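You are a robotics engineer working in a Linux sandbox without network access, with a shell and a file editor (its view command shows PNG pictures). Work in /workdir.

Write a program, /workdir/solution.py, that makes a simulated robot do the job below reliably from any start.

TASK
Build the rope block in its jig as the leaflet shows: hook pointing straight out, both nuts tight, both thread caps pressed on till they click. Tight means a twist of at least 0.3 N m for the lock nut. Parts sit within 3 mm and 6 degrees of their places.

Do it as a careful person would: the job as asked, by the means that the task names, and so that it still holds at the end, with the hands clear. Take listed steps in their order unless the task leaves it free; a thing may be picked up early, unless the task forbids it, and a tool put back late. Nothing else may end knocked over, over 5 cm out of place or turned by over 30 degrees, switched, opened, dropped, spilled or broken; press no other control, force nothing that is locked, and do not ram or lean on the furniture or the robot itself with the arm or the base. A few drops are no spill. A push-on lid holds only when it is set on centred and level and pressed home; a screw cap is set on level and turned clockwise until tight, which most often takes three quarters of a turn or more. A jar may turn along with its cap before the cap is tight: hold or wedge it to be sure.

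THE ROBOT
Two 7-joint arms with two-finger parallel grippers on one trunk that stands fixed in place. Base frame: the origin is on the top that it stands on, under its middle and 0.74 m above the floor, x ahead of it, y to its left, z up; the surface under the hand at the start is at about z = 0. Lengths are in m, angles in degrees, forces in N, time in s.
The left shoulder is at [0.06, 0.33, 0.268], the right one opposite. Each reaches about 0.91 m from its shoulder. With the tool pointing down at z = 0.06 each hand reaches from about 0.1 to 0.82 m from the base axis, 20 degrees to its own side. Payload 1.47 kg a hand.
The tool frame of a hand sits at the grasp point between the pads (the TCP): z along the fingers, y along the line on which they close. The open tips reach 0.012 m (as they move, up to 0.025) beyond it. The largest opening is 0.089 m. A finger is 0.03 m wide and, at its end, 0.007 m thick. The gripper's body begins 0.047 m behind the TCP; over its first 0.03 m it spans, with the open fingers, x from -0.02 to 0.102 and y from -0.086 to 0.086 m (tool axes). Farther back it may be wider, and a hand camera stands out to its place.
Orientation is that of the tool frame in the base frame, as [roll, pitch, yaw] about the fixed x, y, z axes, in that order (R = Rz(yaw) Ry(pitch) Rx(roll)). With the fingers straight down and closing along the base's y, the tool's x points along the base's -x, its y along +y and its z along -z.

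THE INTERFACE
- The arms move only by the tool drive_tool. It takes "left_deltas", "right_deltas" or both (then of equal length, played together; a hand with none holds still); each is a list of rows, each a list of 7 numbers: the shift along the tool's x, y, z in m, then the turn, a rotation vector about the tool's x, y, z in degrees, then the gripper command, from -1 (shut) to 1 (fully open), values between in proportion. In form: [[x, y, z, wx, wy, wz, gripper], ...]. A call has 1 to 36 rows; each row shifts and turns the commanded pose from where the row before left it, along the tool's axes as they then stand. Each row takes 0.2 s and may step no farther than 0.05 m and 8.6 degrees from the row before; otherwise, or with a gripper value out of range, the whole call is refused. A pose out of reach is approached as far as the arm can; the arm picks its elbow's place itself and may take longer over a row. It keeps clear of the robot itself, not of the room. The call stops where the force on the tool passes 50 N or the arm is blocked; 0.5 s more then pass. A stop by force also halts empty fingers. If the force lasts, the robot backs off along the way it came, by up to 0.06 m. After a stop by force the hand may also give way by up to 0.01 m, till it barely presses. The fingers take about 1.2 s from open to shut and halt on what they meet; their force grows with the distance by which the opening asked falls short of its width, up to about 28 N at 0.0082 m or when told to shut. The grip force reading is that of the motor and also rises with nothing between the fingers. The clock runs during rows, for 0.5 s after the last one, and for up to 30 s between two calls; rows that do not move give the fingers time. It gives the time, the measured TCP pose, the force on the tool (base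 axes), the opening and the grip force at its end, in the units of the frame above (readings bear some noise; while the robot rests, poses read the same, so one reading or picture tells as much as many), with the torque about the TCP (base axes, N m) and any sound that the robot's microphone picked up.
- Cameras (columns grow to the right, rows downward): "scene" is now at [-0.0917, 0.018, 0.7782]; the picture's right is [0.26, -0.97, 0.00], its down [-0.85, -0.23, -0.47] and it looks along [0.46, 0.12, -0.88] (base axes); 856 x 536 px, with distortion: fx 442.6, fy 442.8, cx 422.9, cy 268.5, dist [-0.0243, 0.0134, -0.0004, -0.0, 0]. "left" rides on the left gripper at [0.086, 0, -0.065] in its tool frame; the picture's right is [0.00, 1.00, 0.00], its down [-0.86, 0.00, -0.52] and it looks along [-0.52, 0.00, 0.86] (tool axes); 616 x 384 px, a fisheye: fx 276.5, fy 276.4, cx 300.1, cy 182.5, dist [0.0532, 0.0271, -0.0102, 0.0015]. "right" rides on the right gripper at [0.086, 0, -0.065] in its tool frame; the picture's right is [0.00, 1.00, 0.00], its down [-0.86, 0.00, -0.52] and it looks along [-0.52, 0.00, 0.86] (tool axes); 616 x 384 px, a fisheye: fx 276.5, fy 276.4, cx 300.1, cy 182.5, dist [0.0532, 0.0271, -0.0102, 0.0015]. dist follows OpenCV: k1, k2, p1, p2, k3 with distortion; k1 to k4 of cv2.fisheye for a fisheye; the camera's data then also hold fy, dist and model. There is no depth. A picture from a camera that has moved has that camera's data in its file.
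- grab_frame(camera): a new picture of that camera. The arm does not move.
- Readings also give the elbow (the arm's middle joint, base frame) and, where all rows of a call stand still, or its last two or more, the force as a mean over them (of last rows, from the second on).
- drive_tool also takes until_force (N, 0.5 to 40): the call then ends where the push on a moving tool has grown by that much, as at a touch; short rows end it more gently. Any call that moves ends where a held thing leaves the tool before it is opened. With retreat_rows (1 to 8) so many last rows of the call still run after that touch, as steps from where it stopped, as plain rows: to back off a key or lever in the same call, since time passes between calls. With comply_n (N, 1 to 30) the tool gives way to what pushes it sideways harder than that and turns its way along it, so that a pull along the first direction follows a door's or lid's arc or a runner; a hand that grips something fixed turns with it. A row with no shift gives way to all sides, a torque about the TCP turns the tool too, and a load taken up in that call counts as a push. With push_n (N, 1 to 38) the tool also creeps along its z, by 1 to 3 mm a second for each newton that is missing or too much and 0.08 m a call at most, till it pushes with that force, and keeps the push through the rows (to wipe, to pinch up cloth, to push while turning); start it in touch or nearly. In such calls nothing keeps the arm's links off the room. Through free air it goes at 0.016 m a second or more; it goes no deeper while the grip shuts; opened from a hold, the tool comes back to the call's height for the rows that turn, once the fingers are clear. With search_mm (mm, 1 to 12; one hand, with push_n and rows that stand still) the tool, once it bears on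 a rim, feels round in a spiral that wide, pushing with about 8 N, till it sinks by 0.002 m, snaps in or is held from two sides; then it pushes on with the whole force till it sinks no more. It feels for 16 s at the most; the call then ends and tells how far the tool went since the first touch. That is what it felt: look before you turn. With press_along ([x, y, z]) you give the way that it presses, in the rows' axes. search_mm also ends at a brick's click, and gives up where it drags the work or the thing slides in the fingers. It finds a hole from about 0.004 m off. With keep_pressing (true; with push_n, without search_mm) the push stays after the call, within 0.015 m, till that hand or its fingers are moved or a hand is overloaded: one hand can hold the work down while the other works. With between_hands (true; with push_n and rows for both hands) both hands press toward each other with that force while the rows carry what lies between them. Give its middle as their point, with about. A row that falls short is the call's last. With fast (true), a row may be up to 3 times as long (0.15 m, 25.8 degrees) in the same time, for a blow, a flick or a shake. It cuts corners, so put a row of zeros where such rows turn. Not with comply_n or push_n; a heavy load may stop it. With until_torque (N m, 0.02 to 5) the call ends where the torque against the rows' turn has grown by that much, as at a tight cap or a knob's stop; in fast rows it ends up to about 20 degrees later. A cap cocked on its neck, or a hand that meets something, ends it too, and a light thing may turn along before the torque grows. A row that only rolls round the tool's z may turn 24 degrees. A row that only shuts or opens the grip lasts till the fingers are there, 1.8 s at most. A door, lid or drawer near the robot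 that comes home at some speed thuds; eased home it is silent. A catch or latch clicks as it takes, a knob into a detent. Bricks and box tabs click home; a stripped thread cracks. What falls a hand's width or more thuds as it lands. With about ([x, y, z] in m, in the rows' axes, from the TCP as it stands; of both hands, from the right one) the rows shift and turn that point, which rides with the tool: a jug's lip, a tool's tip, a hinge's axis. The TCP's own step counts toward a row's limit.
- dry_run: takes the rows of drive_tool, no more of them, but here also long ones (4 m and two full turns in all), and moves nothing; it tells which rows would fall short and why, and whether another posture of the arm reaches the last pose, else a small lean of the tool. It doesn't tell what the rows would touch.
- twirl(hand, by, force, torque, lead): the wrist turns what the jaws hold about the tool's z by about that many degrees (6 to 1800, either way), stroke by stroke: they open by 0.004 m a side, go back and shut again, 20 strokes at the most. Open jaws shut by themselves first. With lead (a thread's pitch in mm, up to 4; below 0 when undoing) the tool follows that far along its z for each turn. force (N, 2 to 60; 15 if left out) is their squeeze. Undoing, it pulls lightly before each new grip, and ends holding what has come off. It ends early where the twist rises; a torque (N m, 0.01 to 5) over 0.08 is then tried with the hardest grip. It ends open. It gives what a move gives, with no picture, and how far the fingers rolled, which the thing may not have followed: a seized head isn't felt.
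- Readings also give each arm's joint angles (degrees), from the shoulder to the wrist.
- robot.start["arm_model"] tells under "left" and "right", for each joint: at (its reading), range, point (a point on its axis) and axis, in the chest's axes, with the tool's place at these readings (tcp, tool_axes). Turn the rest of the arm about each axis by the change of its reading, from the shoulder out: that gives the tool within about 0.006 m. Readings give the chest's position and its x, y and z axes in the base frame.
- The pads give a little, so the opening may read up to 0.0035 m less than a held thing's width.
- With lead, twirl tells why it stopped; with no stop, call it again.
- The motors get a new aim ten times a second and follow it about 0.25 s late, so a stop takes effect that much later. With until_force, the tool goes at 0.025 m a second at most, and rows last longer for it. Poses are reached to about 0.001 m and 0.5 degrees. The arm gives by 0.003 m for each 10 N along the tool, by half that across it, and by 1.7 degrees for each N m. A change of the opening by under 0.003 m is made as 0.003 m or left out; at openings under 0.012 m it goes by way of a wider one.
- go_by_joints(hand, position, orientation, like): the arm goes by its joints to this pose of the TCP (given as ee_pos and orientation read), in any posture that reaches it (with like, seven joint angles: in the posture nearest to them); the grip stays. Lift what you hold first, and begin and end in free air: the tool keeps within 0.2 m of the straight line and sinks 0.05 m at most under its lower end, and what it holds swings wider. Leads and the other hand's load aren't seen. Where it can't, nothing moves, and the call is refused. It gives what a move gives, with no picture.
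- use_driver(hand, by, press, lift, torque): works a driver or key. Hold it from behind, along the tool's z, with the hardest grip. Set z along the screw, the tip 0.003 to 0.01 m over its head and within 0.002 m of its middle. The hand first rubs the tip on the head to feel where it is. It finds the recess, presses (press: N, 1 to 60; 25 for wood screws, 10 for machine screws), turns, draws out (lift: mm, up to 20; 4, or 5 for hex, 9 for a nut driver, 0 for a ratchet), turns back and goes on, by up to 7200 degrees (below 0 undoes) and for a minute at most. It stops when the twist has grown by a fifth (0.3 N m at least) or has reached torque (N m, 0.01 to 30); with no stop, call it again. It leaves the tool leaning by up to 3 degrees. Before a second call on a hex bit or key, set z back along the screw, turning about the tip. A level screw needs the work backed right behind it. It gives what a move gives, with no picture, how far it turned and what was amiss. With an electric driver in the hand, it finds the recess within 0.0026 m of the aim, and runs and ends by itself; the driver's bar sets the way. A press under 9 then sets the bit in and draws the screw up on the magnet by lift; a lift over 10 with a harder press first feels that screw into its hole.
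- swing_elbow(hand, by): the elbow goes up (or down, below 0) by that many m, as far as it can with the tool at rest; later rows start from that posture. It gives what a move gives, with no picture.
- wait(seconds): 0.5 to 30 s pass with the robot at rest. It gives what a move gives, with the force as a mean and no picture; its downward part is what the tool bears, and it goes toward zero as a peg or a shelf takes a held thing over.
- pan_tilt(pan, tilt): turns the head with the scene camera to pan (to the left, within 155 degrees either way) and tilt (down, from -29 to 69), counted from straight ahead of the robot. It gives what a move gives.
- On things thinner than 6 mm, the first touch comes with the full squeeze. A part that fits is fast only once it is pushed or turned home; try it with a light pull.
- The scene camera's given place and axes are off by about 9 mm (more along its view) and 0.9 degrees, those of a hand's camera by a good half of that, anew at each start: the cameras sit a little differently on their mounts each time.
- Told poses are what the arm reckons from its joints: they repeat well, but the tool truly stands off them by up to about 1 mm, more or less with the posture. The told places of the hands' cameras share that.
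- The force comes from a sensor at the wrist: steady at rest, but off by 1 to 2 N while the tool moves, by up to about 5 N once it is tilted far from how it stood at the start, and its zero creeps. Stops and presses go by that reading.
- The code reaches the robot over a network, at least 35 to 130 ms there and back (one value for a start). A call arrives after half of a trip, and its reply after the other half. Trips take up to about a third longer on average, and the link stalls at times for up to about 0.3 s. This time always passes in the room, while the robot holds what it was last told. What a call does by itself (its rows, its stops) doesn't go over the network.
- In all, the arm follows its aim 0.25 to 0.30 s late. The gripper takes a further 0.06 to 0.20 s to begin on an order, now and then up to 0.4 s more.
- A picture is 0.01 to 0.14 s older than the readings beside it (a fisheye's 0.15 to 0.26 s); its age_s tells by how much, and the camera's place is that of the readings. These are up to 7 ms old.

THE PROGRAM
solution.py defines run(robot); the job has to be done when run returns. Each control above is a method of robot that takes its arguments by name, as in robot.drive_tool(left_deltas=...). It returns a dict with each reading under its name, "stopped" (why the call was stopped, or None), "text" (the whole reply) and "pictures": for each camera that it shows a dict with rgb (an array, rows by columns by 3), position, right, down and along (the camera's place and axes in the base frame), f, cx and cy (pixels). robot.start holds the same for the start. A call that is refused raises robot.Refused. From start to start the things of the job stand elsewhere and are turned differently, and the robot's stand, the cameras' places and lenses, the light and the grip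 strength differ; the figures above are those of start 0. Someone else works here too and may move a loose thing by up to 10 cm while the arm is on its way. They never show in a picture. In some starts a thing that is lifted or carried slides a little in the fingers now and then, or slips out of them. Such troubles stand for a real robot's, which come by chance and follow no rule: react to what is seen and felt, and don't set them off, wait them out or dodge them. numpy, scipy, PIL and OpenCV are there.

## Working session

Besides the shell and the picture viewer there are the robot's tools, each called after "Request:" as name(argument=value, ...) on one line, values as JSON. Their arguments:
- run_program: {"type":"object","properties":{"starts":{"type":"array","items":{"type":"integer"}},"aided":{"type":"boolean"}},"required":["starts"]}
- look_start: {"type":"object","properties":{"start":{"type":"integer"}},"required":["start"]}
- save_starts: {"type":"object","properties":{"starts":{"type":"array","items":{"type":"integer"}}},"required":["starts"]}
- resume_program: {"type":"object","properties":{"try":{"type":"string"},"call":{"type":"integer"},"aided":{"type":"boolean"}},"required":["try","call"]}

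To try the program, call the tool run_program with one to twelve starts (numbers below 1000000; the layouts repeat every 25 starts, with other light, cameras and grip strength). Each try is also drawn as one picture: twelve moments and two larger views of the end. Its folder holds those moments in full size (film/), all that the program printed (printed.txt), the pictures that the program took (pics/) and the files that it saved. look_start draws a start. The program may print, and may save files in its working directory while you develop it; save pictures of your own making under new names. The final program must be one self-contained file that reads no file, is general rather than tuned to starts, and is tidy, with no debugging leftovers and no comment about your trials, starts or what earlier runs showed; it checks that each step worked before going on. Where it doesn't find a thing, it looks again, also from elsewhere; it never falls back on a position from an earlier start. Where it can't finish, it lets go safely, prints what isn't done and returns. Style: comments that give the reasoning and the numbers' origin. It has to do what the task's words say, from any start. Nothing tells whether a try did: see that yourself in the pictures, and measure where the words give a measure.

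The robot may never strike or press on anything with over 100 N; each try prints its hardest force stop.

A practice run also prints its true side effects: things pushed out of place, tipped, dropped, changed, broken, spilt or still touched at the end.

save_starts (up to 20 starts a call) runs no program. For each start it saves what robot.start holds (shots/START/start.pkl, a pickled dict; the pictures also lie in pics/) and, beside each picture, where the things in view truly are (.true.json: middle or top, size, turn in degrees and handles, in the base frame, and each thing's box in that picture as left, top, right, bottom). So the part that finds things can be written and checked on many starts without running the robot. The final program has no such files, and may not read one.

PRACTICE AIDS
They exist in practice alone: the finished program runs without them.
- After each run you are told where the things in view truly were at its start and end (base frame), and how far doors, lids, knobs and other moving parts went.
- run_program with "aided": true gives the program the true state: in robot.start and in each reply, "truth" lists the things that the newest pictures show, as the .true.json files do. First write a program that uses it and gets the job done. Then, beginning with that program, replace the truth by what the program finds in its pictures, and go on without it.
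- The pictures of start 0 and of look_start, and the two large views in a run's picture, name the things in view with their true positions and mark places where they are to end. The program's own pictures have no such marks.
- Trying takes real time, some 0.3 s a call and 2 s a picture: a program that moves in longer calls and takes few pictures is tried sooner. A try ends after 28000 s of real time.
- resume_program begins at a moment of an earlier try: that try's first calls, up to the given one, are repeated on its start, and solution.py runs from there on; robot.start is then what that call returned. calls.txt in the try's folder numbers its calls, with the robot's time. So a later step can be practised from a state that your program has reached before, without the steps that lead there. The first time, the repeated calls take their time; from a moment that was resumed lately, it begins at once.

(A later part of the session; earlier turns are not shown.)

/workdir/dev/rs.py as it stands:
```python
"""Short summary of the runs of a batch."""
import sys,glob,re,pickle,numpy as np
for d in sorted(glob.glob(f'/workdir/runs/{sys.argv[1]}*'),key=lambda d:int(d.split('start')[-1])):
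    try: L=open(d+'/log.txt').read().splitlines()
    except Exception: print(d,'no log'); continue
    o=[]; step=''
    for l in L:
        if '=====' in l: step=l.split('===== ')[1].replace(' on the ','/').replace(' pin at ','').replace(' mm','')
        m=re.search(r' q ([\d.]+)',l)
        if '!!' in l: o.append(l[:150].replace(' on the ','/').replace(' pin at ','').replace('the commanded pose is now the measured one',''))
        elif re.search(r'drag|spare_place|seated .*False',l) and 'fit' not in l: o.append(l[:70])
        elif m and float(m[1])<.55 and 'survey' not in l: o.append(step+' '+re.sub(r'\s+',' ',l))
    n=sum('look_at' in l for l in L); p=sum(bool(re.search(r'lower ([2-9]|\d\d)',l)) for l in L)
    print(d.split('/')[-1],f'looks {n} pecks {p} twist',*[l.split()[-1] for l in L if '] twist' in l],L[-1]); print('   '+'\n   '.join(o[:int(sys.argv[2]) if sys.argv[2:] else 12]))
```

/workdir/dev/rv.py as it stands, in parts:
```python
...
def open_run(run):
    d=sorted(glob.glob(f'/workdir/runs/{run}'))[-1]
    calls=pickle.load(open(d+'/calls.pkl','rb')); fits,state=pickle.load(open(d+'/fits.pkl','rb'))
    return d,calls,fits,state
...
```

Request:
run_program(starts=[517,516,518,505,500,501,502,506,507,508], aided=true)

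```text
start 517: the program ran to its end; ended at 1259 s after 660 calls; force stops 0; side effects: none; picture: runs/034_start517/film.png
truly, at the start (base frame, m): rope sheave middle [0.206, 0.475, 0.008], turned -19.0 degrees; rope sheave middle [0.122, 0.0, 0.008], turned 82.0 degrees; rope sheave middle [0.097, 0.188, 0.008], turned -135.0 degrees; divider plate middle [0.2, -0.273, 0.016], turned -90.0 degrees; black spacer middle [0.162, 0.322, 0.008], turned 91.0 degrees; divider plate middle [0.29, -0.273, 0.016], turned -90.0 degrees; black spacer middle [0.269, 0.193, 0.008], turned 39.0 degrees; top cheek plate middle [0.38, -0.273, 0.017], turned -90.0 degrees; brass hook bush middle [0.357, 0.115, 0.008], turned 151.0 degrees; lifting hook middle [0.404, 0.229, 0.008], turned 3.0 degrees; lock nut middle [0.471, 0.348, 0.006], turned 34.0 degrees; thread cap middle [0.238, -0.157, 0.008], turned 163.0 degrees; lock nut middle [0.219, 0.196, 0.006], turned -103.0 degrees; thread cap middle [0.388, 0.163, 0.008], turned 103.0 degrees; block leaflet middle [0.583, -0.053, 0.133], turned -93.0 degrees; pinned cheek plate middle [0.25, 0.004, 0.051], turned -90.0 degrees
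truly, at the end (base frame, m): rope sheave middle [0.251, 0.021, 0.04], turned -157.0 degrees; rope sheave middle [0.251, 0.021, 0.02], turned 139.0 degrees; rope sheave middle [0.251, 0.021, 0.06], turned -153.0 degrees; divider plate middle [0.25, 0.004, 0.05], turned -93.0 degrees; black spacer middle [0.249, -0.025, 0.06], turned -3.0 degrees; divider plate middle [0.25, 0.005, 0.03], turned -93.0 degrees; black spacer middle [0.248, -0.025, 0.02], turned -30.0 degrees; top cheek plate middle [0.25, 0.005, 0.071], turned -93.0 degrees; lifting hook middle [0.248, -0.06, 0.04], turned -92.0 degrees; lock nut middle [0.251, 0.021, 0.081], turned -55.0 degrees; thread cap middle [0.248, -0.025, 0.096], turned -155.0 degrees; lock nut middle [0.248, -0.025, 0.08], turned 157.0 degrees; thread cap middle [0.251, 0.021, 0.096], turned 40.0 degrees; blue box spanner middle [0.28, -0.4, 0.054], turned 0.0 degrees; block leaflet middle [0.583, -0.053, 0.133], turned -93.0 degrees
The rope block is built.

start 516: the program ran to its end; ended at 1290 s after 666 calls; force stops 0; side effects: none; picture: runs/034_start516/film.png
truly, at the start (base frame, m): rope sheave middle [0.497, -0.116, 0.008], turned -147.0 degrees; rope sheave middle [0.237, 0.1, 0.008], turned 128.0 degrees; rope sheave middle [0.156, -0.257, 0.008], turned -130.0 degrees; divider plate middle [0.725, -0.061, 0.016], turned 1.0 degrees; black spacer middle [0.467, -0.185, 0.008], turned -95.0 degrees; divider plate middle [0.725, 0.047, 0.016], turned -2.0 degrees; black spacer middle [0.316, 0.067, 0.008], turned -63.0 degrees; top cheek plate middle [0.725, 0.128, 0.017], turned -3.0 degrees; brass hook bush middle [0.305, -0.139, 0.008], turned 87.0 degrees; lifting hook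 middle [0.065, 0.115, 0.008], turned 136.0 degrees; lock nut middle [0.393, 0.136, 0.006], turned 91.0 degrees; thread cap middle [0.258, -0.027, 0.008], turned 75.0 degrees; lock nut middle [0.161, 0.253, 0.006], turned -150.0 degrees; thread cap middle [0.62, 0.025, 0.008], turned 176.0 degrees; block leaflet middle [0.508, 0.336, 0.133], turned -4.0 degrees; pinned cheek plate middle [0.446, 0.0, 0.051], turned 0.0 degrees
truly, at the end (base frame, m): rope sheave middle [0.43, 0.001, 0.02], turned -177.0 degrees; rope sheave middle [0.431, 0.0, 0.04], turned 58.0 degrees; rope sheave middle [0.431, 0.0, 0.06], turned -159.0 degrees; divider plate middle [0.447, 0.001, 0.03], turned 0.0 degrees; divider plate middle [0.447, 0.0, 0.05], turned 0.0 degrees; black spacer middle [0.477, 0.001, 0.06], turned -122.0 degrees; top cheek plate middle [0.447, 0.001, 0.071], turned 0.0 degrees; lifting hook middle [0.51, -0.001, 0.04], turned -5.0 degrees; lock nut middle [0.431, 0.001, 0.081], turned 39.0 degrees; thread cap middle [0.258, -0.027, 0.008], turned 75.0 degrees; lock nut middle [0.477, 0.001, 0.08], turned 79.0 degrees; thread cap middle [0.62, 0.025, 0.008], turned 176.0 degrees; pinned cheek plate middle [0.447, 0.001, 0.051], turned 0.0 degrees; block leaflet middle [0.508, 0.336, 0.133], turned -4.0 degrees; blue box spanner middle [0.85, 0.03, 0.054], turned 90.0 degrees
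Stopped: row 1 steps farther than a row can; nothing moved. Not done: lock nut on the hook pin at 75 mm and the 2 steps after it.

start 518: the program ran to its end; ended at 1264 s after 660 calls; force stops 0; side effects: none; picture: runs/034_start518/film.png
truly, at the start (base frame, m): rope sheave middle [0.364, 0.013, 0.008], turned -64.0 degrees; rope sheave middle [0.096, -0.087, 0.008], turned 177.0 degrees; rope sheave middle [0.221, 0.329, 0.008], turned -116.0 degrees; divider plate middle [0.2, -0.273, 0.016], turned -90.0 degrees; black spacer middle [0.319, 0.156, 0.008], turned 4.0 degrees; divider plate middle [0.282, -0.274, 0.016], turned -93.0 degrees; black spacer middle [0.352, 0.267, 0.008], turned -23.0 degrees; top cheek plate middle [0.38, -0.273, 0.017], turned -90.0 degrees; brass hook bush middle [0.046, 0.201, 0.008], turned 94.0 degrees; lifting hook middle [0.442, 0.339, 0.008], turned 153.0 degrees; lock nut middle [0.123, 0.121, 0.006], turned -37.0 degrees; thread cap middle [0.44, -0.134, 0.008], turned 51.0 degrees; lock nut middle [0.375, -0.126, 0.006], turned 82.0 degrees; thread cap middle [0.298, -0.143, 0.008], turned -146.0 degrees; pinned cheek plate middle [0.25, 0.004, 0.051], turned -90.0 degrees; block leaflet middle [0.623, -0.014, 0.133], turned -91.0 degrees
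truly, at the end (base frame, m): rope sheave middle [0.251, 0.02, 0.02], turned -112.0 degrees; rope sheave middle [0.251, 0.02, 0.04], turned 174.0 degrees; rope sheave middle [0.251, 0.019, 0.06], turned 167.0 degrees; divider plate middle [0.251, 0.004, 0.05], turned -93.0 degrees; black spacer middle [0.249, -0.027, 0.06], turned -53.0 degrees; divider plate middle [0.25, 0.004, 0.03], turned -93.0 degrees; black spacer middle [0.249, -0.026, 0.02], turned -105.0 degrees; top cheek plate middle [0.251, 0.004, 0.071], turned -92.0 degrees; lifting hook middle [0.25, -0.061, 0.04], turned -92.0 degrees; lock nut middle [0.249, -0.026, 0.08], turned -77.0 degrees; thread cap middle [0.251, 0.02, 0.096], turned 93.0 degrees; lock nut middle [0.251, 0.02, 0.081], turned 124.0 degrees; thread cap middle [0.249, -0.026, 0.096], turned -134.0 degrees; blue box spanner middle [0.28, -0.4, 0.054], turned 0.0 degrees
The rope block is built.

start 505: the program ran to its end; ended at 1209 s after 617 calls; force stops 0; side effects: none; picture: runs/034_start505/film.png
truly, at the start (base frame, m): rope sheave middle [0.151, 0.175, 0.008], turned -92.0 degrees; rope sheave middle [0.359, 0.033, 0.008], turned -61.0 degrees; rope sheave middle [0.063, 0.218, 0.008], turned -89.0 degrees; divider plate middle [0.2, -0.323, 0.016], turned -90.0 degrees; black spacer middle [0.347, -0.111, 0.008], turned -3.0 degrees; divider plate middle [0.29, -0.323, 0.016], turned -90.0 degrees; black spacer middle [0.144, -0.107, 0.008], turned 49.0 degrees; top cheek plate middle [0.38, -0.323, 0.017], turned -90.0 degrees; brass hook bush middle [0.255, 0.346, 0.008], turned -179.0 degrees; lifting hook middle [0.25, 0.11, 0.008], turned 131.0 degrees; lock nut middle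 [0.088, -0.117, 0.006], turned -116.0 degrees; thread cap middle [0.353, 0.204, 0.008], turned -174.0 degrees; lock nut middle [0.449, -0.11, 0.006], turned 26.0 degrees; thread cap middle [0.165, -0.25, 0.008], turned 95.0 degrees; blue box spanner middle [0.28, -0.45, 0.054], turned 0.0 degrees; pinned cheek plate middle [0.25, -0.046, 0.051], turned -90.0 degrees
truly, at the end (base frame, m): rope sheave middle [0.251, -0.029, 0.04], turned -127.0 degrees; rope sheave middle [0.251, -0.029, 0.02], turned -108.0 degrees; rope sheave middle [0.251, -0.03, 0.06], turned -107.0 degrees; divider plate middle [0.25, -0.045, 0.05], turned -93.0 degrees; black spacer middle [0.249, -0.075, 0.02], turned 60.0 degrees; divider plate middle [0.25, -0.046, 0.03], turned -93.0 degrees; black spacer middle [0.249, -0.075, 0.06], turned 64.0 degrees; top cheek plate middle [0.25, -0.045, 0.071], turned -93.0 degrees; lifting hook middle [0.248, -0.109, 0.04], turned -93.0 degrees; lock nut middle [0.248, -0.075, 0.08], turned 176.0 degrees; thread cap middle [0.251, -0.03, 0.096], turned 122.0 degrees; lock nut middle [0.251, -0.03, 0.081], turned 64.0 degrees; thread cap middle [0.248, -0.075, 0.096], turned 152.0 degrees; blue box spanner middle [0.28, -0.45, 0.054], turned 0.0 degrees; pinned cheek plate middle [0.25, -0.045, 0.051], turned -93.0 degrees; block leaflet middle [0.62, -0.078, 0.133], turned -91.0 degrees
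The rope block is built.

start 500: the program ran to its end; ended at 354 s after 218 calls; force stops 0; side effects: none; picture: runs/034_start500/film.png
truly, at the start (base frame, m): rope sheave middle [0.333, 0.475, 0.008], turned 21.0 degrees; rope sheave middle [0.123, 0.129, 0.008], turned 51.0 degrees; rope sheave middle [0.225, 0.297, 0.008], turned -136.0 degrees; divider plate middle [0.2, -0.173, 0.016], turned -90.0 degrees; black spacer middle [0.176, 0.497, 0.008], turned -111.0 degrees; divider plate middle [0.29, -0.173, 0.016], turned -90.0 degrees; black spacer middle [0.367, 0.217, 0.008], turned -12.0 degrees; top cheek plate middle [0.381, -0.174, 0.017], turned -90.0 degrees; brass hook bush middle [0.124, 0.223, 0.008], turned 152.0 degrees; lifting hook middle [0.313, 0.557, 0.008], turned 179.0 degrees; lock nut middle [0.349, -0.063, 0.006], turned 104.0 degrees; thread cap middle [0.405, -0.072, 0.008], turned -166.0 degrees; lock nut middle [0.306, 0.205, 0.006], turned 9.0 degrees; thread cap middle [0.409, 0.083, 0.008], turned 127.0 degrees; block leaflet middle [0.556, 0.21, 0.133], turned -86.0 degrees; pinned cheek plate middle [0.25, 0.104, 0.051], turned -90.0 degrees
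truly, at the end (base frame, m): rope sheave middle [0.25, 0.121, 0.02], turned -99.0 degrees; rope sheave middle [0.123, 0.129, 0.008], turned 51.0 degrees; rope sheave middle [0.225, 0.297, 0.008], turned -136.0 degrees; divider plate middle [0.2, -0.173, 0.016], turned -90.0 degrees; black spacer middle [0.176, 0.497, 0.008], turned -111.0 degrees; divider plate middle [0.251, 0.106, 0.03], turned -89.0 degrees; black spacer middle [0.251, 0.075, 0.02], turned -86.0 degrees; top cheek plate middle [0.381, -0.174, 0.017], turned -90.0 degrees; brass hook bush middle [0.129, 0.216, 0.008], turned 151.0 degrees; lifting hook middle [0.313, 0.557, 0.008], turned 179.0 degrees; lock nut middle [0.349, -0.063, 0.006], turned 104.0 degrees; thread cap middle [0.405, -0.072, 0.008], turned -166.0 degrees; lock nut middle [0.306, 0.205, 0.006], turned 9.0 degrees; thread cap middle [0.409, 0.083, 0.008], turned 127.0 degrees; blue box spanner middle [0.28, -0.3, 0.054], turned 0.0 degrees; block leaflet middle [0.556, 0.21, 0.133], turned -86.0 degrees
Stopped: there is no way to set the brass bush down. Not done: brass bush on the hook pin at 32 mm and the 10 steps after it.

start 501: the program ran to its end; ended at 1233 s after 632 calls; force stops 0; side effects: none; picture: runs/034_start501/film.png
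truly, at the start (base frame, m): rope sheave middle [0.286, 0.375, 0.008], turned 148.0 degrees; rope sheave middle [0.325, 0.228, 0.008], turned 17.0 degrees; rope sheave middle [0.235, 0.108, 0.008], turned 155.0 degrees; divider plate middle [0.25, -0.323, 0.016], turned -90.0 degrees; black spacer middle [0.401, -0.113, 0.008], turned -75.0 degrees; divider plate middle [0.34, -0.323, 0.016], turned -90.0 degrees; black spacer middle [0.463, 0.296, 0.008], turned -43.0 degrees; top cheek plate middle [0.43, -0.323, 0.017], turned -90.0 degrees; brass hook bush middle [0.378, 0.308, 0.008], turned -171.0 degrees; lifting hook middle [0.471, 0.018, 0.008], turned 93.0 degrees; lock nut middle [0.341, 0.301, 0.006], turned 4.0 degrees; thread cap middle [0.467, -0.107, 0.008], turned 108.0 degrees; lock nut middle [0.466, -0.237, 0.006], turned 136.0 degrees; thread cap middle [0.212, -0.106, 0.008], turned 99.0 degrees; pinned cheek plate middle [0.3, -0.046, 0.051], turned -90.0 degrees; block leaflet middle [0.627, -0.119, 0.133], turned -90.0 degrees
truly, at the end (base frame, m): rope sheave middle [0.301, -0.03, 0.06], turned 39.0 degrees; rope sheave middle [0.301, -0.03, 0.04], turned -61.0 degrees; rope sheave middle [0.301, -0.03, 0.02], turned 106.0 degrees; divider plate middle [0.3, -0.045, 0.05], turned -94.0 degrees; black spacer middle [0.299, -0.076, 0.06], turned -26.0 degrees; divider plate middle [0.3, -0.045, 0.03], turned -93.0 degrees; black spacer middle [0.299, -0.076, 0.02], turned -135.0 degrees; top cheek plate middle [0.301, -0.046, 0.071], turned -93.0 degrees; lifting hook middle [0.298, -0.11, 0.04], turned -93.0 degrees; lock nut middle [0.301, -0.03, 0.081], turned -55.0 degrees; thread cap middle [0.301, -0.03, 0.096], turned 136.0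 degrees; lock nut middle [0.299, -0.076, 0.08], turned -76.0 degrees; thread cap middle [0.299, -0.076, 0.096], turned 19.0 degrees; blue box spanner middle [0.33, -0.45, 0.054], turned 0.0 degrees; block leaflet middle [0.627, -0.119, 0.133], turned -90.0 degrees; pinned cheek plate middle [0.3, -0.046, 0.051], turned -93.0 degrees
The rope block is built.

start 502: the program ran to its end; ended at 1222 s after 635 calls; force stops 0; side effects: none; picture: runs/034_start502/film.png
truly, at the start (base frame, m): rope sheave middle [0.643, -0.2, 0.008], turned -50.0 degrees; rope sheave middle [0.828, -0.218, 0.008], turned -59.0 degrees; rope sheave middle [0.833, 0.028, 0.008], turned 112.0 degrees; divider plate middle [0.277, 0.05, 0.016], turned 180.0 degrees; black spacer middle [0.418, -0.129, 0.008], turned 42.0 degrees; divider plate middle [0.277, -0.04, 0.016], turned 180.0 degrees; black spacer middle [0.676, 0.163, 0.008], turned -25.0 degrees; top cheek plate middle [0.272, -0.131, 0.017], turned -178.0 degrees; brass hook bush middle [0.596, -0.095, 0.008], turned -149.0 degrees; lifting hook middle [0.569, 0.171, 0.008], turned 168.0 degrees; lock nut middle [0.755, -0.095, 0.006], turned 175.0 degrees; thread cap middle [0.565, 0.101, 0.008], turned -3.0 degrees; lock nut middle [0.637, -0.104, 0.006], turned -100.0 degrees; thread cap middle [0.346, -0.161, 0.008], turned 168.0 degrees; block leaflet middle [0.469, -0.369, 0.133], turned 178.0 degrees; blue box spanner middle [0.15, -0.03, 0.054], turned -90.0 degrees
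truly, at the end (base frame, m): rope sheave middle [0.571, -0.001, 0.02], turned -69.0 degrees; rope sheave middle [0.571, -0.001, 0.04], turned -77.0 degrees; rope sheave middle [0.571, -0.001, 0.06], turned 124.0 degrees; divider plate middle [0.555, 0.0, 0.03], turned 177.0 degrees; black spacer middle [0.526, 0.002, 0.02], turned 16.0 degrees; divider plate middle [0.555, 0.0, 0.05], turned 178.0 degrees; black spacer middle [0.526, 0.002, 0.06], turned -14.0 degrees; top cheek plate middle [0.556, 0.0, 0.071], turned 177.0 degrees; lifting hook middle [0.492, 0.002, 0.04], turned 177.0 degrees; lock nut middle [0.525, 0.002, 0.08], turned 134.0 degrees; thread cap middle [0.525, 0.002, 0.096], turned -52.0 degrees; lock nut middle [0.571, -0.001, 0.081], turned -145.0 degrees; thread cap middle [0.571, -0.001, 0.096], turned 151.0 degrees; block leaflet middle [0.469, -0.374, 0.133], turned 178.0 degrees
The rope block is built.

start 506: the program ran to its end; ended at 1305 s after 667 calls; force stops 0; side effects: none; picture: runs/034_start506/film.png
truly, at the start (base frame, m): rope sheave middle [0.383, 0.291, 0.008], turned -38.0 degrees; rope sheave middle [0.183, 0.312, 0.008], turned 141.0 degrees; rope sheave middle [0.174, 0.103, 0.008], turned -165.0 degrees; divider plate middle [0.25, -0.223, 0.016], turned -90.0 degrees; black spacer middle [0.375, 0.205, 0.008], turned -58.0 degrees; divider plate middle [0.34, -0.223, 0.016], turned -90.0 degrees; black spacer middle [0.228, 0.037, 0.008], turned -98.0 degrees; top cheek plate middle [0.43, -0.223, 0.017], turned -90.0 degrees; brass hook bush middle [0.535, 0.323, 0.008], turned -35.0 degrees; lifting hook middle [0.29, 0.458, 0.008], turned -17.0 degrees; lock nut middle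 [0.255, 0.151, 0.006], turned 136.0 degrees; thread cap middle [0.392, 0.069, 0.008], turned 129.0 degrees; lock nut middle [0.166, -0.017, 0.006], turned 160.0 degrees; thread cap middle [0.448, -0.042, 0.008], turned -142.0 degrees; block leaflet middle [0.632, -0.108, 0.133], turned -100.0 degrees; pinned cheek plate middle [0.3, 0.054, 0.051], turned -90.0 degrees
truly, at the end (base frame, m): rope sheave middle [0.301, 0.069, 0.04], turned -130.0 degrees; rope sheave middle [0.301, 0.069, 0.06], turned 63.0 degrees; rope sheave middle [0.301, 0.069, 0.02], turned 163.0 degrees; divider plate middle [0.3, 0.054, 0.05], turned -92.0 degrees; divider plate middle [0.301, 0.053, 0.03], turned -93.0 degrees; black spacer middle [0.299, 0.023, 0.06], turned -12.0 degrees; top cheek plate middle [0.301, 0.054, 0.071], turned -92.0 degrees; lifting hook middle [0.3, -0.011, 0.04], turned -92.0 degrees; lock nut middle [0.299, 0.024, 0.08], turned -75.0 degrees; thread cap middle [0.299, 0.024, 0.096], turned 109.0 degrees; lock nut middle [0.301, 0.07, 0.081], turned -175.0 degrees; thread cap middle [0.301, 0.07, 0.096], turned -85.0 degrees; blue box spanner middle [0.33, -0.35, 0.054], turned 0.0 degrees; pinned cheek plate middle [0.3, 0.054, 0.051], turned -93.0 degrees; block leaflet middle [0.632, -0.108, 0.133], turned -100.0 degrees
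The rope block is built.

start 507: the program ran to its end; ended at 1339 s after 932 calls; force stops 0; side effects: none; picture: runs/034_start507/film.png
truly, at the start (base frame, m): rope sheave middle [0.255, 0.288, 0.008], turned -104.0 degrees; rope sheave middle [0.105, 0.16, 0.008], turned -173.0 degrees; rope sheave middle [0.119, -0.017, 0.008], turned -143.0 degrees; divider plate middle [0.2, -0.323, 0.016], turned -90.0 degrees; black spacer middle [0.314, 0.056, 0.008], turned -158.0 degrees; divider plate middle [0.29, -0.323, 0.016], turned -90.0 degrees; black spacer middle [0.274, -0.2, 0.008], turned -79.0 degrees; top cheek plate middle [0.38, -0.323, 0.017], turned -90.0 degrees; brass hook bush middle [0.326, 0.327, 0.008], turned -126.0 degrees; lifting hook middle [0.28, 0.161, 0.008], turned 66.0 degrees; lock nut middle [0.386, -0.114, 0.006], turned -158.0 degrees; thread cap middle [0.331, -0.052, 0.008], turned -175.0 degrees; lock nut middle [0.378, 0.032, 0.006], turned -82.0 degrees; thread cap middle [0.367, -0.245, 0.008], turned 117.0 degrees; block leaflet middle [0.553, -0.119, 0.133], turned -90.0 degrees; pinned cheek plate middle [0.25, -0.046, 0.051], turned -90.0 degrees
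truly, at the end (base frame, m): rope sheave middle [0.25, -0.029, 0.04], turned -179.0 degrees; rope sheave middle [0.105, 0.16, 0.008], turned -173.0 degrees; rope sheave middle [0.249, -0.03, 0.02], turned -81.0 degrees; divider plate middle [0.251, -0.045, 0.05], turned -89.0 degrees; black spacer middle [0.251, -0.076, 0.02], turned -170.0 degrees; divider plate middle [0.25, -0.045, 0.03], turned -89.0 degrees; black spacer middle [0.333, 0.042, 0.01], turned 165.0 degrees; top cheek plate middle [0.38, -0.323, 0.017], turned -90.0 degrees; lifting hook middle [0.25, -0.11, 0.04], turned -93.0 degrees; lock nut middle [0.386, -0.114, 0.006], turned -158.0 degrees; thread cap middle [0.331, -0.052, 0.008], turned -175.0 degrees; lock nut middle [0.378, 0.032, 0.006], turned -82.0 degrees; thread cap middle [0.374, -0.25, 0.008], turned 118.0 degrees; blue box spanner middle [0.28, -0.45, 0.054], turned 0.0 degrees; block leaflet middle [0.553, -0.119, 0.133], turned -90.0 degrees; pinned cheek plate middle [0.25, -0.045, 0.051], turned -89.0 degrees
Stopped: the spacer does not get onto its pin. Not done: spacer on the hook pin at 52 mm and the 6 steps after it.

start 508: the program ran to its end; ended at 1230 s after 612 calls; force stops 0; side effects: none; picture: runs/034_start508/film.png
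truly, at the start (base frame, m): rope sheave middle [0.169, 0.052, 0.008], turned 25.0 degrees; rope sheave middle [0.12, 0.199, 0.008], turned 172.0 degrees; rope sheave middle [0.251, 0.392, 0.008], turned 4.0 degrees; divider plate middle [0.203, -0.323, 0.016], turned -92.0 degrees; black spacer middle [0.156, 0.12, 0.008], turned 128.0 degrees; divider plate middle [0.29, -0.323, 0.016], turned -90.0 degrees; black spacer middle [0.079, -0.007, 0.008], turned -171.0 degrees; top cheek plate middle [0.38, -0.323, 0.017], turned -90.0 degrees; brass hook bush middle [0.28, 0.097, 0.008], turned 49.0 degrees; lifting hook middle [0.328, 0.18, 0.008], turned -149.0 degrees; lock nut middle [0.33, 0.035, 0.006], turned 50.0 degrees; thread cap middle [0.468, -0.133, 0.008], turned 143.0 degrees; lock nut middle [0.361, -0.084, 0.006], turned -51.0 degrees; thread cap middle [0.346, -0.13, 0.008], turned 136.0 degrees; block leaflet middle [0.604, -0.056, 0.133], turned -86.0 degrees; blue box spanner middle [0.28, -0.45, 0.054], turned 0.0 degrees
truly, at the end (base frame, m): rope sheave middle [0.251, -0.029, 0.02], turned 9.0 degrees; rope sheave middle [0.251, -0.03, 0.06], turned 165.0 degrees; rope sheave middle [0.251, -0.029, 0.04], turned -105.0 degrees; divider plate middle [0.251, -0.045, 0.05], turned -93.0 degrees; black spacer middle [0.248, -0.076, 0.02], turned 96.0 degrees; divider plate middle [0.251, -0.045, 0.03], turned -93.0 degrees; black spacer middle [0.249, -0.076, 0.06], turned 98.0 degrees; top cheek plate middle [0.251, -0.045, 0.071], turned -93.0 degrees; lifting hook middle [0.249, -0.11, 0.04], turned -92.0 degrees; lock nut middle [0.248, -0.075, 0.08], turned -76.0 degrees; thread cap middle [0.248, -0.075, 0.096], turned 95.0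 degrees; lock nut middle [0.251, -0.029, 0.081], turned 4.0 degrees; thread cap middle [0.251, -0.029, 0.096], turned -166.0 degrees; blue box spanner middle [0.28, -0.45, 0.054], turned 0.0 degrees; pinned cheek plate middle [0.25, -0.045, 0.051], turned -93.0 degrees
The rope block is built.
```

```bash
cd /workdir && python3 dev/rs.py 034 9 | cut -c1-170
```

```text
034_start500 looks 0 pecks 2 twist cpu 22
   [205 327s] spare_place [ 0.14 -0.06  0.  ]
   [206 327s] !! brass bush/hook32 mm: the left arm cannot get there
   [207 329s] spare_place [ 0.14 -0.06  0.  ]
   [209 331s] spare_place [ 0.14 -0.06  0.  ]
   [210 331s] spare_place [ 0.14 -0.06  0.  ]
   [211 331s] spare_place [ 0.17 -0.06  0.  ]
   [212 331s] !! Stopped: there is no way to set the brass bush down. Not done: brass bush/hook32 mm and the 10 steps after it.
034_start501 looks 3 pecks 7 twist 0.41 0.34 cpu 39
   [292 459s] drag divider plate [0.07 0.   0.  ] True
   [359 559s] !! sheave/main52 mm: the fingers missed the sheave, ending 0 mm apart
   sheave/main52 [364 563s] fit measure [-7.94 4.66] 0.0 q 0.09
   [412 635s] !! top plate/main68 mm: the right arm did not arrive: stopped in row 11 (right hand): the held thing left the tool; the comm
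   [629 1227s] !! The rope block is built.
034_start502 looks 0 pecks 12 twist 0.37 0.36 cpu 41
   [143 210s] !! sheave/main12 mm: the fingers missed the sheave, ending 70 mm apart
   sheave/main12 [148 214s] fit measure [ 4.63 -3.09] 0.0 q 0.06
   [246 370s] spare_place [ 0.47 -0.24  0.  ]
   [260 390s] !! sheave/main32 mm: the fingers missed the sheave, ending 70 mm apart
   sheave/main32 [278 411s] fit measure_held [-0.4 -0.53] 0.0 q 0.49
   [385 584s] spare_place [0.44 0.15 0.  ]
   [632 1217s] !! The rope block is built.
034_start505 looks 0 pecks 5 twist 0.34 0.34 cpu 44
   [290 450s] drag divider plate [0.07 0.   0.  ] True
   [353 544s] !! sheave/main52 mm: the left arm cannot reach down there
   [360 563s] !! sheave/main52 mm: the left arm cannot get there
   [372 585s] spare_place [0.38 0.06 0.  ]
   [573 1143s] spare_place [ 0.38 -0.06  0.  ]
   [614 1204s] !! The rope block is built.
034_start506 looks 1 pecks 8 twist 0.37 0.35 cpu 46
   [262 413s] !! hook/hook32 mm: the left arm did not arrive: stopped in row 10 (left hand): the held thing left the tool; the commanded p
   [380 596s] spare_place [0.47 0.24 0.  ]
   thread cap/hook88 [591 1198s] fit measure [-5.97 1.09] 0.0 q 0.47
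   [604 1213s] spare_place [ 0.17 -0.06  0.  ]
   [629 1251s] spare_place [ 0.41 -0.09  0.  ]
   [663 1299s] !! The rope block is built.
034_start507 looks 26 pecks 6 twist cpu 103
   [292 466s] drag divider plate [ 0.07 -0.    0.  ] True
   [304 486s] !! divider plate/main48 mm: the fingers missed the divider plate, ending 0 mm apart
   [321 510s] !! divider plate/main48 mm: the fingers missed the divider plate, ending 0 mm apart
   [365 574s] !! spacer/hook52 mm: the right arm did not arrive: stopped in row 5 (right hand): the held thing left the tool; the commande
   spacer/hook52 [377 590s] fit measure [-1.28 -3.27] -0.0 q 0.5
   spacer/hook52 [390 606s] fit measure_held [-4.75 -0.03] 0.0 q 0.47
   [390 606s] spare_place [0.14 0.06 0.  ]
   spacer/hook52 [402 628s] fit measure [-4.64 -1.92] -0.0 q 0.51
   [408 637s] !! spacer/hook52 mm: the fingers missed the spacer, ending 26 mm apart
034_start508 looks 0 pecks 4 twist 0.38 0.40 cpu 43
   [287 444s] drag divider plate [0.07 0.   0.  ] True
   [351 545s] !! sheave/main52 mm: the right arm cannot get there
   [353 547s] !! sheave/main52 mm: the right arm cannot get there
   [365 569s] !! sheave/main52 mm: the fingers missed the sheave, ending 70 mm apart
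   sheave/main52 [370 574s] fit measure [-2.99 -2.52] -0.0 q 0.03
   [375 587s] !! sheave/main52 mm: the right arm cannot get there
   [387 610s] spare_place [0.41 0.09 0.  ]
   [609 1225s] !! The rope block is built.
034_start516 looks 5 pecks 7 twist 0.34 cpu 44
   [292 452s] !! divider plate/main48 mm: the left arm did not arrive: stopped in row 4 (left hand): the held thing left the tool; the com
   [300 460s] seated divider plate on the main pin at 48 mm False
   [315 481s] drag divider plate [0.035 0.061 0.   ] True
   divider plate/main48 [319 485s] fit measure [ 0.56 -1.41] -6.7 q 0.07
   [336 510s] drag divider plate [0.035 0.061 0.   ] True
   divider plate/main48 [340 514s] fit measure [ 5.97 -1.18] -2.1 q 0.06
   divider plate/main48 [352 532s] fit measure [ 3.15 -1.84] 2.6 q 0.53
   [357 540s] drag divider plate [0.035 0.061 0.   ] True
   divider plate/main48 [361 545s] fit measure [ 6.47 -1.68] -1.8 q 0.08
034_start517 looks 0 pecks 13 twist 0.38 0.35 cpu 41
   [293 451s] drag divider plate [0.07 0.   0.  ] True
   [356 540s] spare_place [0.47 0.24 0.  ]
   [394 597s] !! sheave/main52 mm: the right arm cannot get there
   [406 620s] spare_place [0.38 0.06 0.  ]
   [485 739s] !! lock nut/main75 mm: the fingers missed the lock nut, ending 0 mm apart
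   lock nut/main75 [490 743s] fit measure [-5.42 -2.43] -30.0 q 0.02
   [657 1254s] !! The rope block is built.
034_start518 looks 0 pecks 7 twist 0.38 0.39 cpu 47
   [200 297s] !! brass bush/hook32 mm: the left arm cannot reach down there
   [207 316s] !! brass bush/hook32 mm: the left arm cannot get there
   [219 337s] spare_place [0.38 0.06 0.  ]
   [291 452s] spare_place [0.47 0.33 0.  ]
   [341 530s] drag divider plate [ 0.07 -0.    0.  ] True
   [380 588s] !! spacer/hook52 mm: the fingers missed the spacer, ending 0 mm apart
   spacer/hook52 [385 592s] fit measure [-5.49 2.5 ] -0.0 q 0.0
   [424 650s] spare_place [0.47 0.24 0.  ]
   [657 1258s] !! The rope block is built.
```

```bash
cd /workdir && echo 516; sed -n '/lock nut on the hook pin/,$p' runs/034_start516/log.txt | cut -c1-200 | tail -22; echo 500; sed -n '/brass bush on the hook/,$p' runs/034_start500/log.txt | cut -c1-170; echo 507;  sed -n '/spacer on the hook pin at 52/,$p' runs/034_start507/log.txt | cut -c1-150 | head -40
```

```text
516
[615 1096s] choose lock nut [0.14 0.09] right [43, 79, 3, 0, 0]
[619 1099s]    fit measure [-0.82  0.81] 0.1 q 1.0
[622 1103s] lower 0.4 F[0.1, 0.2, 0.4] M[-0.02, 0.02, 0.0]
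[623 1105s] grip 16.8
[632 1114s]    fit measure_held [ 0.65 -0.43] -31.6 q 0.79
[632 1114s]    fit measure_pins [-0.87  1.55] -2.7 q 0.82
[635 1121s] lower 0.6 F[0.0, 0.2, 0.2] M[0.0, 0.06, 0.0]
[640 1126s]    fit measure_pins [0.53 0.16] 0.0 q 0.75
[640 1126s] seated lock nut on the hook pin at 75 mm True
[642 1130s] lower -0.6 F[-0.1, 0.1, 0.2] M[0.0, -0.01, 0.0]
[644 1172s] lower 0.1 F[-0.2, 0.5, 0.0] M[-0.04, 0.0, -0.01]
[646 1222s] lower 0.6 F[-0.2, -0.3, -0.2] M[0.07, -0.02, 0.0]
[648 1272s] lower -0.2 F[0.1, 0.3, 0.5] M[-0.04, 0.02, -0.01]
[650 1275s] grip 17.2
[664 1288s] !! Stopped: row 1 steps farther than a row can; nothing moved. Not done: lock nut on the hook pin at 75 mm and the 2 steps after it.
#565 twirl 720.0 None 
#567 twirl 720.0 None 
#569 twirl 681.0 None the twist at the wrist rose to the torque asked for
#643 twirl 720.0 None 
#645 twirl 720.0 None 
#647 twirl 720.0 None 
cpu 44
500
[192 301s] ===== brass bush on the hook pin at 32 mm
[192 301s] choose brass bush [0.124 0.222] left1 [12, -59, 3, -1, 10]
[200 319s]    fit measure [-0.07  0.67] 0.0 q 1.0
[203 324s] lower 0.9 F[-0.2, -0.2, -0.2] M[0.04, -0.03, 0.0]
[204 326s] grip 17.9
[205 327s] spare_place [ 0.14 -0.06  0.  ]
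[206 327s] !! brass bush on the hook pin at 32 mm: the left arm cannot get there
[207 329s] spare_place [ 0.14 -0.06  0.  ]
[209 331s] spare_place [ 0.14 -0.06  0.  ]
[210 331s] spare_place [ 0.14 -0.06  0.  ]
[211 331s] spare_place [ 0.17 -0.06  0.  ]
[212 331s] !! Stopped: there is no way to set the brass bush down. Not done: brass bush on the hook pin at 32 mm and the 10 steps after it.
[213 341s] lower 5.7 F[-0.5, -0.4, 0.3] M[0.05, -0.08, -0.01]
cpu 22
507
[352 551s] ===== spacer on the hook pin at 52 mm
[352 551s] choose spacer [ 0.275 -0.199] right [25, 31, 3, 44, 0]
[358 564s]    fit measure [-1.16 -1.58] 0.0 q 0.93
[361 569s] lower 0.6 F[0.9, 0.6, 0.7] M[-0.09, 0.13, -0.01]
[362 570s] grip 20.3
[365 574s] !! spacer on the hook pin at 52 mm: the right arm did not arrive: stopped in row 5 (right hand): the held thing left the tool; the commande
[371 580s] look_at [ 0.31 -0.12] True
[371 580s] choose spacer [ 0.353 -0.236] right [31, 18, 3, -48, 0]
[377 590s]    fit measure [0.96 0.74] -1.3 q 0.98
[377 590s]    fit measure [ 5.54 -4.84] -0.0 q 1.0
[377 590s]    fit measure [-1.28 -3.27] -0.0 q 0.5
[380 595s] lower 0.2 F[0.8, 0.7, 0.6] M[-0.1, 0.13, -0.01]
[381 596s] grip 20.3
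[390 606s]    fit measure_held [-4.75 -0.03] 0.0 q 0.47
[390 606s] spare_place [0.14 0.06 0.  ]
[393 613s] lower 2.2 F[0.9, 0.2, 1.0] M[-0.02, 0.13, -0.01]
[395 616s] choose spacer [0.14 0.06] left [28, -74, 3, 2, 0]
[402 628s]    fit measure [-4.64 -1.92] -0.0 q 0.51
[405 633s] lower -0.3 F[-0.1, -0.4, 0.4] M[0.09, -0.04, 0.01]
[406 635s] grip 25.5
[408 637s] !! spacer on the hook pin at 52 mm: the fingers missed the spacer, ending 26 mm apart
[409 638s] choose spacer [0.143 0.056] left [29, -73, 3, 1, 0]
[413 642s]    fit measure [-0.44 -0.96] -0.0 q 0.39
[419 649s] look_at [0.14 0.06] True
[419 649s] choose spacer [0.141 0.065] left [28, -73, 3, -2, 0]
[425 658s]    fit measure [ 3.21 -8.35] 0.0 q 0.44
[431 665s] look_at [0.14 0.07] True
[431 665s] choose spacer [0.141 0.064] left [28, -73, 3, -2, 0]
[437 673s]    fit measure [ 2.8  -7.41] -0.0 q 0.46
[440 678s] lower 0.4 F[-0.3, -0.3, 0.8] M[0.06, -0.07, 0.01]
[441 680s] grip 25.2
[443 683s] !! spacer on the hook pin at 52 mm: the fingers missed the spacer, ending 25 mm apart
[444 684s] choose spacer [0.143 0.057] left [29, -73, 3, -2, 0]
[448 687s]    fit measure [ 2.19 -0.36] 0.0 q 0.46
[451 692s] lower 0.4 F[-0.1, -0.4, 0.7] M[0.08, -0.04, 0.0]
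[452 694s] grip 25.2
[454 696s] !! spacer on the hook pin at 52 mm: the fingers missed the spacer, ending 25 mm apart
[455 698s] choose spacer [0.146 0.057] left [29, -73, 3, -2, 0]
[459 701s]    fit measure [1.48 0.24] 0.0 q 0.36
[465 709s] look_at [0.15 0.06] True
```

```bash
cd /workdir/dev && cat > cl.py <<'E'
"cl.py RUN FIRST LAST: the calls in brief"
from rv import *
d,calls,fits,state=open_run(sys.argv[1])
for i in range(int(sys.argv[2]),min(len(calls),int(sys.argv[3])+1)):
    n,k,r=calls[i]; h=k.get('hand') or next((x[:-7] for x in k if x.endswith('_deltas')),None)
    if n=='dry_run': s=r.get(f'{h} hand would fall short'); s and print(i,'dry',s[:170])
    elif h and h+'_ee_pos' in r:
        print(i,n[:5],h[0],len(k.get(h+'_deltas',[])),round(r['time']),r[h+'_ee_pos'],r[h+'_orientation'],r[h+'_ft_force'],r[h+'_moment'],r[h+'_grip_width'],(r['stopped'] or '')[:70],r.get('heard') or '', r[h+'_joint angles'] if sys.argv[4:] else '')
E
python3 cl.py 034_start516 648 666; echo; python3 cl.py 034_start500 200 213 j; echo; sed -n '/divider plate on the main pin at 48/,/spacer on the hook pin at 52/p' ../runs/034_start516/log.txt | cut -c1-140
```

```text
648 drive r 1 1272 [0.4766, -0.002, 0.1037] [-179.9, 0.2, 176.7] [0.1, 0.3, 0.5] [-0.04, 0.02, -0.01] 0.0264   
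649 drive r 2 1273 [0.4765, -0.0019, 0.1036] [180.0, 0.1, 176.7] [0.1, 0.3, 0.3] [-0.04, 0.02, -0.01] 0.0312   
650 drive r 2 1275 [0.4765, -0.0017, 0.1036] [180.0, 0.2, 176.8] [0.2, 1.2, 0.2] [-0.03, 0.0, 0.04] 0.0172   
651 drive r 5 1277 [0.4757, -0.0019, 0.1031] [179.9, 0.1, 61.8] [-0.7, -0.5, -0.2] [0.06, 0.05, -0.07] 0.0192   
652 drive r 1 1278 [0.4759, -0.0016, 0.1032] [180.0, 0.2, 58.9] [-0.6, -0.5, 0.0] [-0.03, -0.05, -0.03] 0.0188   
653 drive r 1 1279 [0.4758, -0.0016, 0.1032] [179.6, -0.3, 56.0] [-0.8, 0.1, 0.0] [-0.02, -0.03, -0.02] 0.0184   
654 drive r 1 1280 [0.4758, -0.0016, 0.1032] [179.7, -0.3, 53.1] [0.1, 0.2, 0.0] [0.06, 0.01, -0.07] 0.018   
655 drive r 1 1281 [0.4758, -0.0016, 0.1032] [179.8, -0.2, 49.7] [0.1, 0.2, -0.1] [-0.06, -0.03, -0.09] 0.0176   
656 drive r 1 1282 [0.4757, -0.0017, 0.1033] [179.9, -0.2, 46.8] [0.1, 0.4, -0.3] [-0.04, 0.05, -0.06] 0.0172   
657 drive r 1 1282 [0.4759, -0.0016, 0.1033] [-179.9, 0.0, 45.7] [-3.6, 0.2, -0.2] [-0.05, 0.06, 0.02] 0.0172   
658 drive r 1 1283 [0.4759, -0.0016, 0.1033] [-179.9, 0.0, 45.6] [-3.5, 0.4, 0.0] [-0.06, 0.03, -0.01] 0.0172   
659 drive r 1 1284 [0.4762, -0.0018, 0.1033] [-179.6, 0.0, 45.3] [-4.5, 1.7, -0.4] [0.01, -0.01, 0.03] 0.0168   
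660 drive r 1 1285 [0.4763, -0.0019, 0.1035] [-179.5, 0.0, 45.3] [-6.0, 2.0, -1.6] [-0.02, 0.04, 0.0] 0.0168   
661 drive r 1 1286 [0.4763, -0.0018, 0.1035] [-179.5, 0.1, 45.3] [-5.8, 2.0, -1.8] [0.04, 0.05, 0.02] 0.0168   
662 drive r 1 1286 [0.4765, -0.0022, 0.1036] [-179.3, 0.0, 45.4] [-6.3, 3.2, -1.6] [0.11, 0.05, -0.01] 0.0168   
663 drive r 1 1287 [0.4773, -0.0029, 0.1037] [-178.8, 0.1, 45.3] [-7.9, 2.9, -0.3] [0.09, 0.11, 0.07] 0.0168   
664 drive r 1 1288 [0.4774, -0.003, 0.1037] [-178.7, 0.1, 45.3] [-8.4, 3.3, 0.0] [0.11, 0.15, 0.07] 0.0168   
665 drive r 3 1290 [0.4817, -0.0062, 0.1523] [-179.3, -0.2, 44.9] [0.1, 0.1, 0.2] [-0.01, 0.03, 0.0] 0.0 stopped in row 3 (right hand): the held thing left the tool; the comma  

202 drive l 6 322 [0.1257, 0.2214, 0.0541] [-179.9, 10.1, -59.9] [-0.3, -0.1, -0.2] [0.03, -0.04, 0.0] 0.0328   [143.4, -20.8, -71.8, 161.7, 151.9, -38.9, -141.3]
203 drive l 7 324 [0.1221, 0.2253, 0.031] [180.0, 10.1, -59.9] [-0.2, -0.2, -0.2] [0.04, -0.03, 0.0] 0.0328   [155.9, -19.3, -83.8, 163.3, 148.4, -33.3, -137.0]
204 drive l 2 326 [0.1233, 0.2256, 0.0309] [180.0, 10.1, -59.9] [-0.3, -0.2, -0.5] [0.03, -0.05, -0.01] 0.0179   [155.7, -19.3, -83.9, 163.3, 148.2, -33.3, -137.1]
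205 drive l 3 327 [0.1273, 0.2169, 0.0798] [180.0, 10.1, -59.9] [-0.4, -0.1, -0.7] [0.04, -0.04, -0.01] 0.0179   [138.2, -27.6, -63.8, 160.6, 150.3, -46.8, -137.3]
206 dry row 5, 6, 7, 8, 9, 10 (row 5: joint 1 at its end (1 is at the shoulder); short by 0.019 m and 1.0 degrees; another posture of the arm reaches the last pose)
207 drive l 3 329 [0.1272, 0.218, 0.1251] [180.0, 10.1, -59.9] [-0.4, -0.2, -0.6] [0.04, -0.06, -0.02] 0.0179   [131.2, -35.7, -52.8, 158.5, 152.4, -58.2, -135.9]
208 dry row 6, 7, 8, 9, 10 (row 6: joint 1 at its end (1 is at the shoulder); short by 0.026 m and 2.0 degrees; another posture of the arm reaches the last pose)
209 drive l 2 331 [0.1277, 0.2172, 0.1606] [180.0, 10.1, -59.9] [-0.2, -0.2, -0.5] [0.04, -0.02, -0.01] 0.0179   [128.9, -39.9, -47.2, 155.5, 154.8, -65.9, -135.7]
210 dry row 6, 7, 8, 9, 10 (row 6: joint 1 at its end (1 is at the shoulder); short by 0.004 m and 1.0 degrees; another posture of the arm reaches the last pose)
211 dry row 10, 11, 12, 13, 14 (row 10: joint 1 at its end (1 is at the shoulder); short by 0.019 m and 6.0 degrees; another posture of the arm reaches the last pose)
212 dry row 6, 7, 8, 9, 10 (row 6: joint 1 at its end (1 is at the shoulder); short by 0.026 m and 1.0 degrees; another posture of the arm reaches the last pose)
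213 drive l 34 341 [0.1273, 0.2175, 0.0307] [180.0, 10.1, -59.9] [-0.5, -0.4, 0.3] [0.05, -0.08, -0.01] 0.0179 stopped in row 34 (left hand): the force on the tool changed by as muc  [159.7, -19.6, -88.0, 161.5, 147.8, -33.8, -137.3]

[274 428s] ===== divider plate on the main pin at 48 mm
[274 428s] choose divider plate [0.71  0.047] left [71, -23, 4, 21, -6]
[281 439s]    fit measure [-0.48  1.31] 0.5 q 1.0
[281 439s]    fit measure [-0.15  0.75] 1.3 q 0.98
[281 439s]    fit measure [-1.86  0.41] 0.0 q 0.69
[284 444s] lower 0.2 F[-0.2, -0.2, 0.4] M[0.04, -0.01, 0.01]
[285 445s] grip 58.0
[292 452s] !! divider plate on the main pin at 48 mm: the left arm did not arrive: stopped in row 4 (left hand): the held thing left the too
[297 458s]    fit measure_pins [0.76 1.19] -0.1 q 0.72
[300 460s]    fit measure_pins [-0.07  0.08] 0.0 q 0.84
[300 460s] seated divider plate on the main pin at 48 mm False
[304 464s] look_at [0.41 0.  ] True
[310 473s]    fit measure [-0.79  2.36] -28.9 q 1.0
[310 473s]    fit measure [-1.25 -7.7 ] 7.7 q 0.6
[313 476s] lower 10.7 F[-0.2, 0.6, 1.2] M[0.04, 0.04, 0.0]
[315 481s] drag divider plate [0.035 0.061 0.   ] True
[315 481s] choose divider plate [0.453 0.12 ] left [45, -28, 2, 35, 0]
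[319 485s]    fit measure [ 0.25 -0.3 ] -0.3 q 1.0
[319 485s]    fit measure [ 0.56 -1.41] -6.7 q 0.07
[325 493s] look_at [0.45 0.12] True
[331 502s]    fit measure [-0.06  0.19] 0.4 q 1.0
[331 502s]    fit measure [ 4.17 -5.24] 7.4 q 0.59
[334 506s] lower 10.0 F[0.0, 0.3, 1.1] M[0.03, -0.02, 0.0]
[336 510s] drag divider plate [0.035 0.061 0.   ] True
[336 510s] choose divider plate [0.458 0.125] left [45, -27, 2, 38, 0]
[340 514s]    fit measure [-0.39 -0.38] 0.3 q 1.0
[340 514s]    fit measure [ 5.97 -1.18] -2.1 q 0.06
[346 522s] look_at [0.46 0.12] True
[352 532s]    fit measure [-0.13  0.57] 0.1 q 1.0
[352 532s]    fit measure [ 3.15 -1.84] 2.6 q 0.53
[355 536s] lower 10.8 F[0.0, -0.3, 0.5] M[0.07, 0.0, -0.01]
[357 540s] drag divider plate [0.035 0.061 0.   ] True
[357 540s] choose divider plate [0.463 0.132] left [45, -26, 2, 38, 0]
[361 545s]    fit measure [ 0.3  -0.57] -0.4 q 1.0
[361 545s]    fit measure [ 6.47 -1.68] -1.8 q 0.08
[361 545s] !! divider plate on the main pin at 48 mm: no hand can get at a divider plate
[368 554s] look_at [0.46 0.13] True
[374 563s]    fit measure [-0.19  0.7 ] -0.1 q 1.0
[374 563s]    fit measure [ 4.07 -1.02] 0.5 q 0.54
[377 566s] lower 9.8 F[0.4, -0.3, 0.5] M[0.07, 0.05, -0.01]
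[379 571s] drag divider plate [0.035 0.061 0.   ] True
[379 571s] choose divider plate [0.467 0.138] left [45, -25, 2, 38, 0]
[383 576s]    fit measure [ 0.05 -0.91] 0.2 q 1.0
[383 576s]    fit measure [-6.69 -4.54] -4.2 q 0.06
[389 584s] look_at [0.47 0.14] True
[395 593s]    fit measure [-9.  0.] -30.0 q 0.0
[395 593s]    fit measure [-1.56 -0.41] 1.3 q 0.98
[398 597s] lower 2.8 F[-0.1, -0.2, 1.0] M[0.1, 0.03, -0.01]
[400 602s] drag divider plate [0.035 0.061 0.   ] True
[400 602s] choose divider plate [0.468 0.139] left [45, -25, 2, 35, 0]
[404 606s]    fit measure [0.12 0.16] -0.5 q 1.0
[404 606s]    fit measure [-1.03 -1.8 ] -0.9 q 1.0
[407 610s] lower 0.4 F[-0.1, -0.2, 0.4] M[0.05, -0.03, 0.0]
[408 612s] grip 58.0
[417 619s]    fit measure_held [0.11 0.11] -0.2 q 0.89
[417 619s]    fit measure_pins [-0.15 -0.29] 0.1 q 0.91
[421 632s] lower -0.1 F[-0.1, -0.3, -0.7] M[0.07, -0.02, 0.0]
[426 637s]    fit measure_pins [0.03 0.3 ] -0.1 q 0.84
[426 637s] seated divider plate on the main pin at 48 mm True
[426 637s] ===== spacer on the hook pin at 52 mm
```

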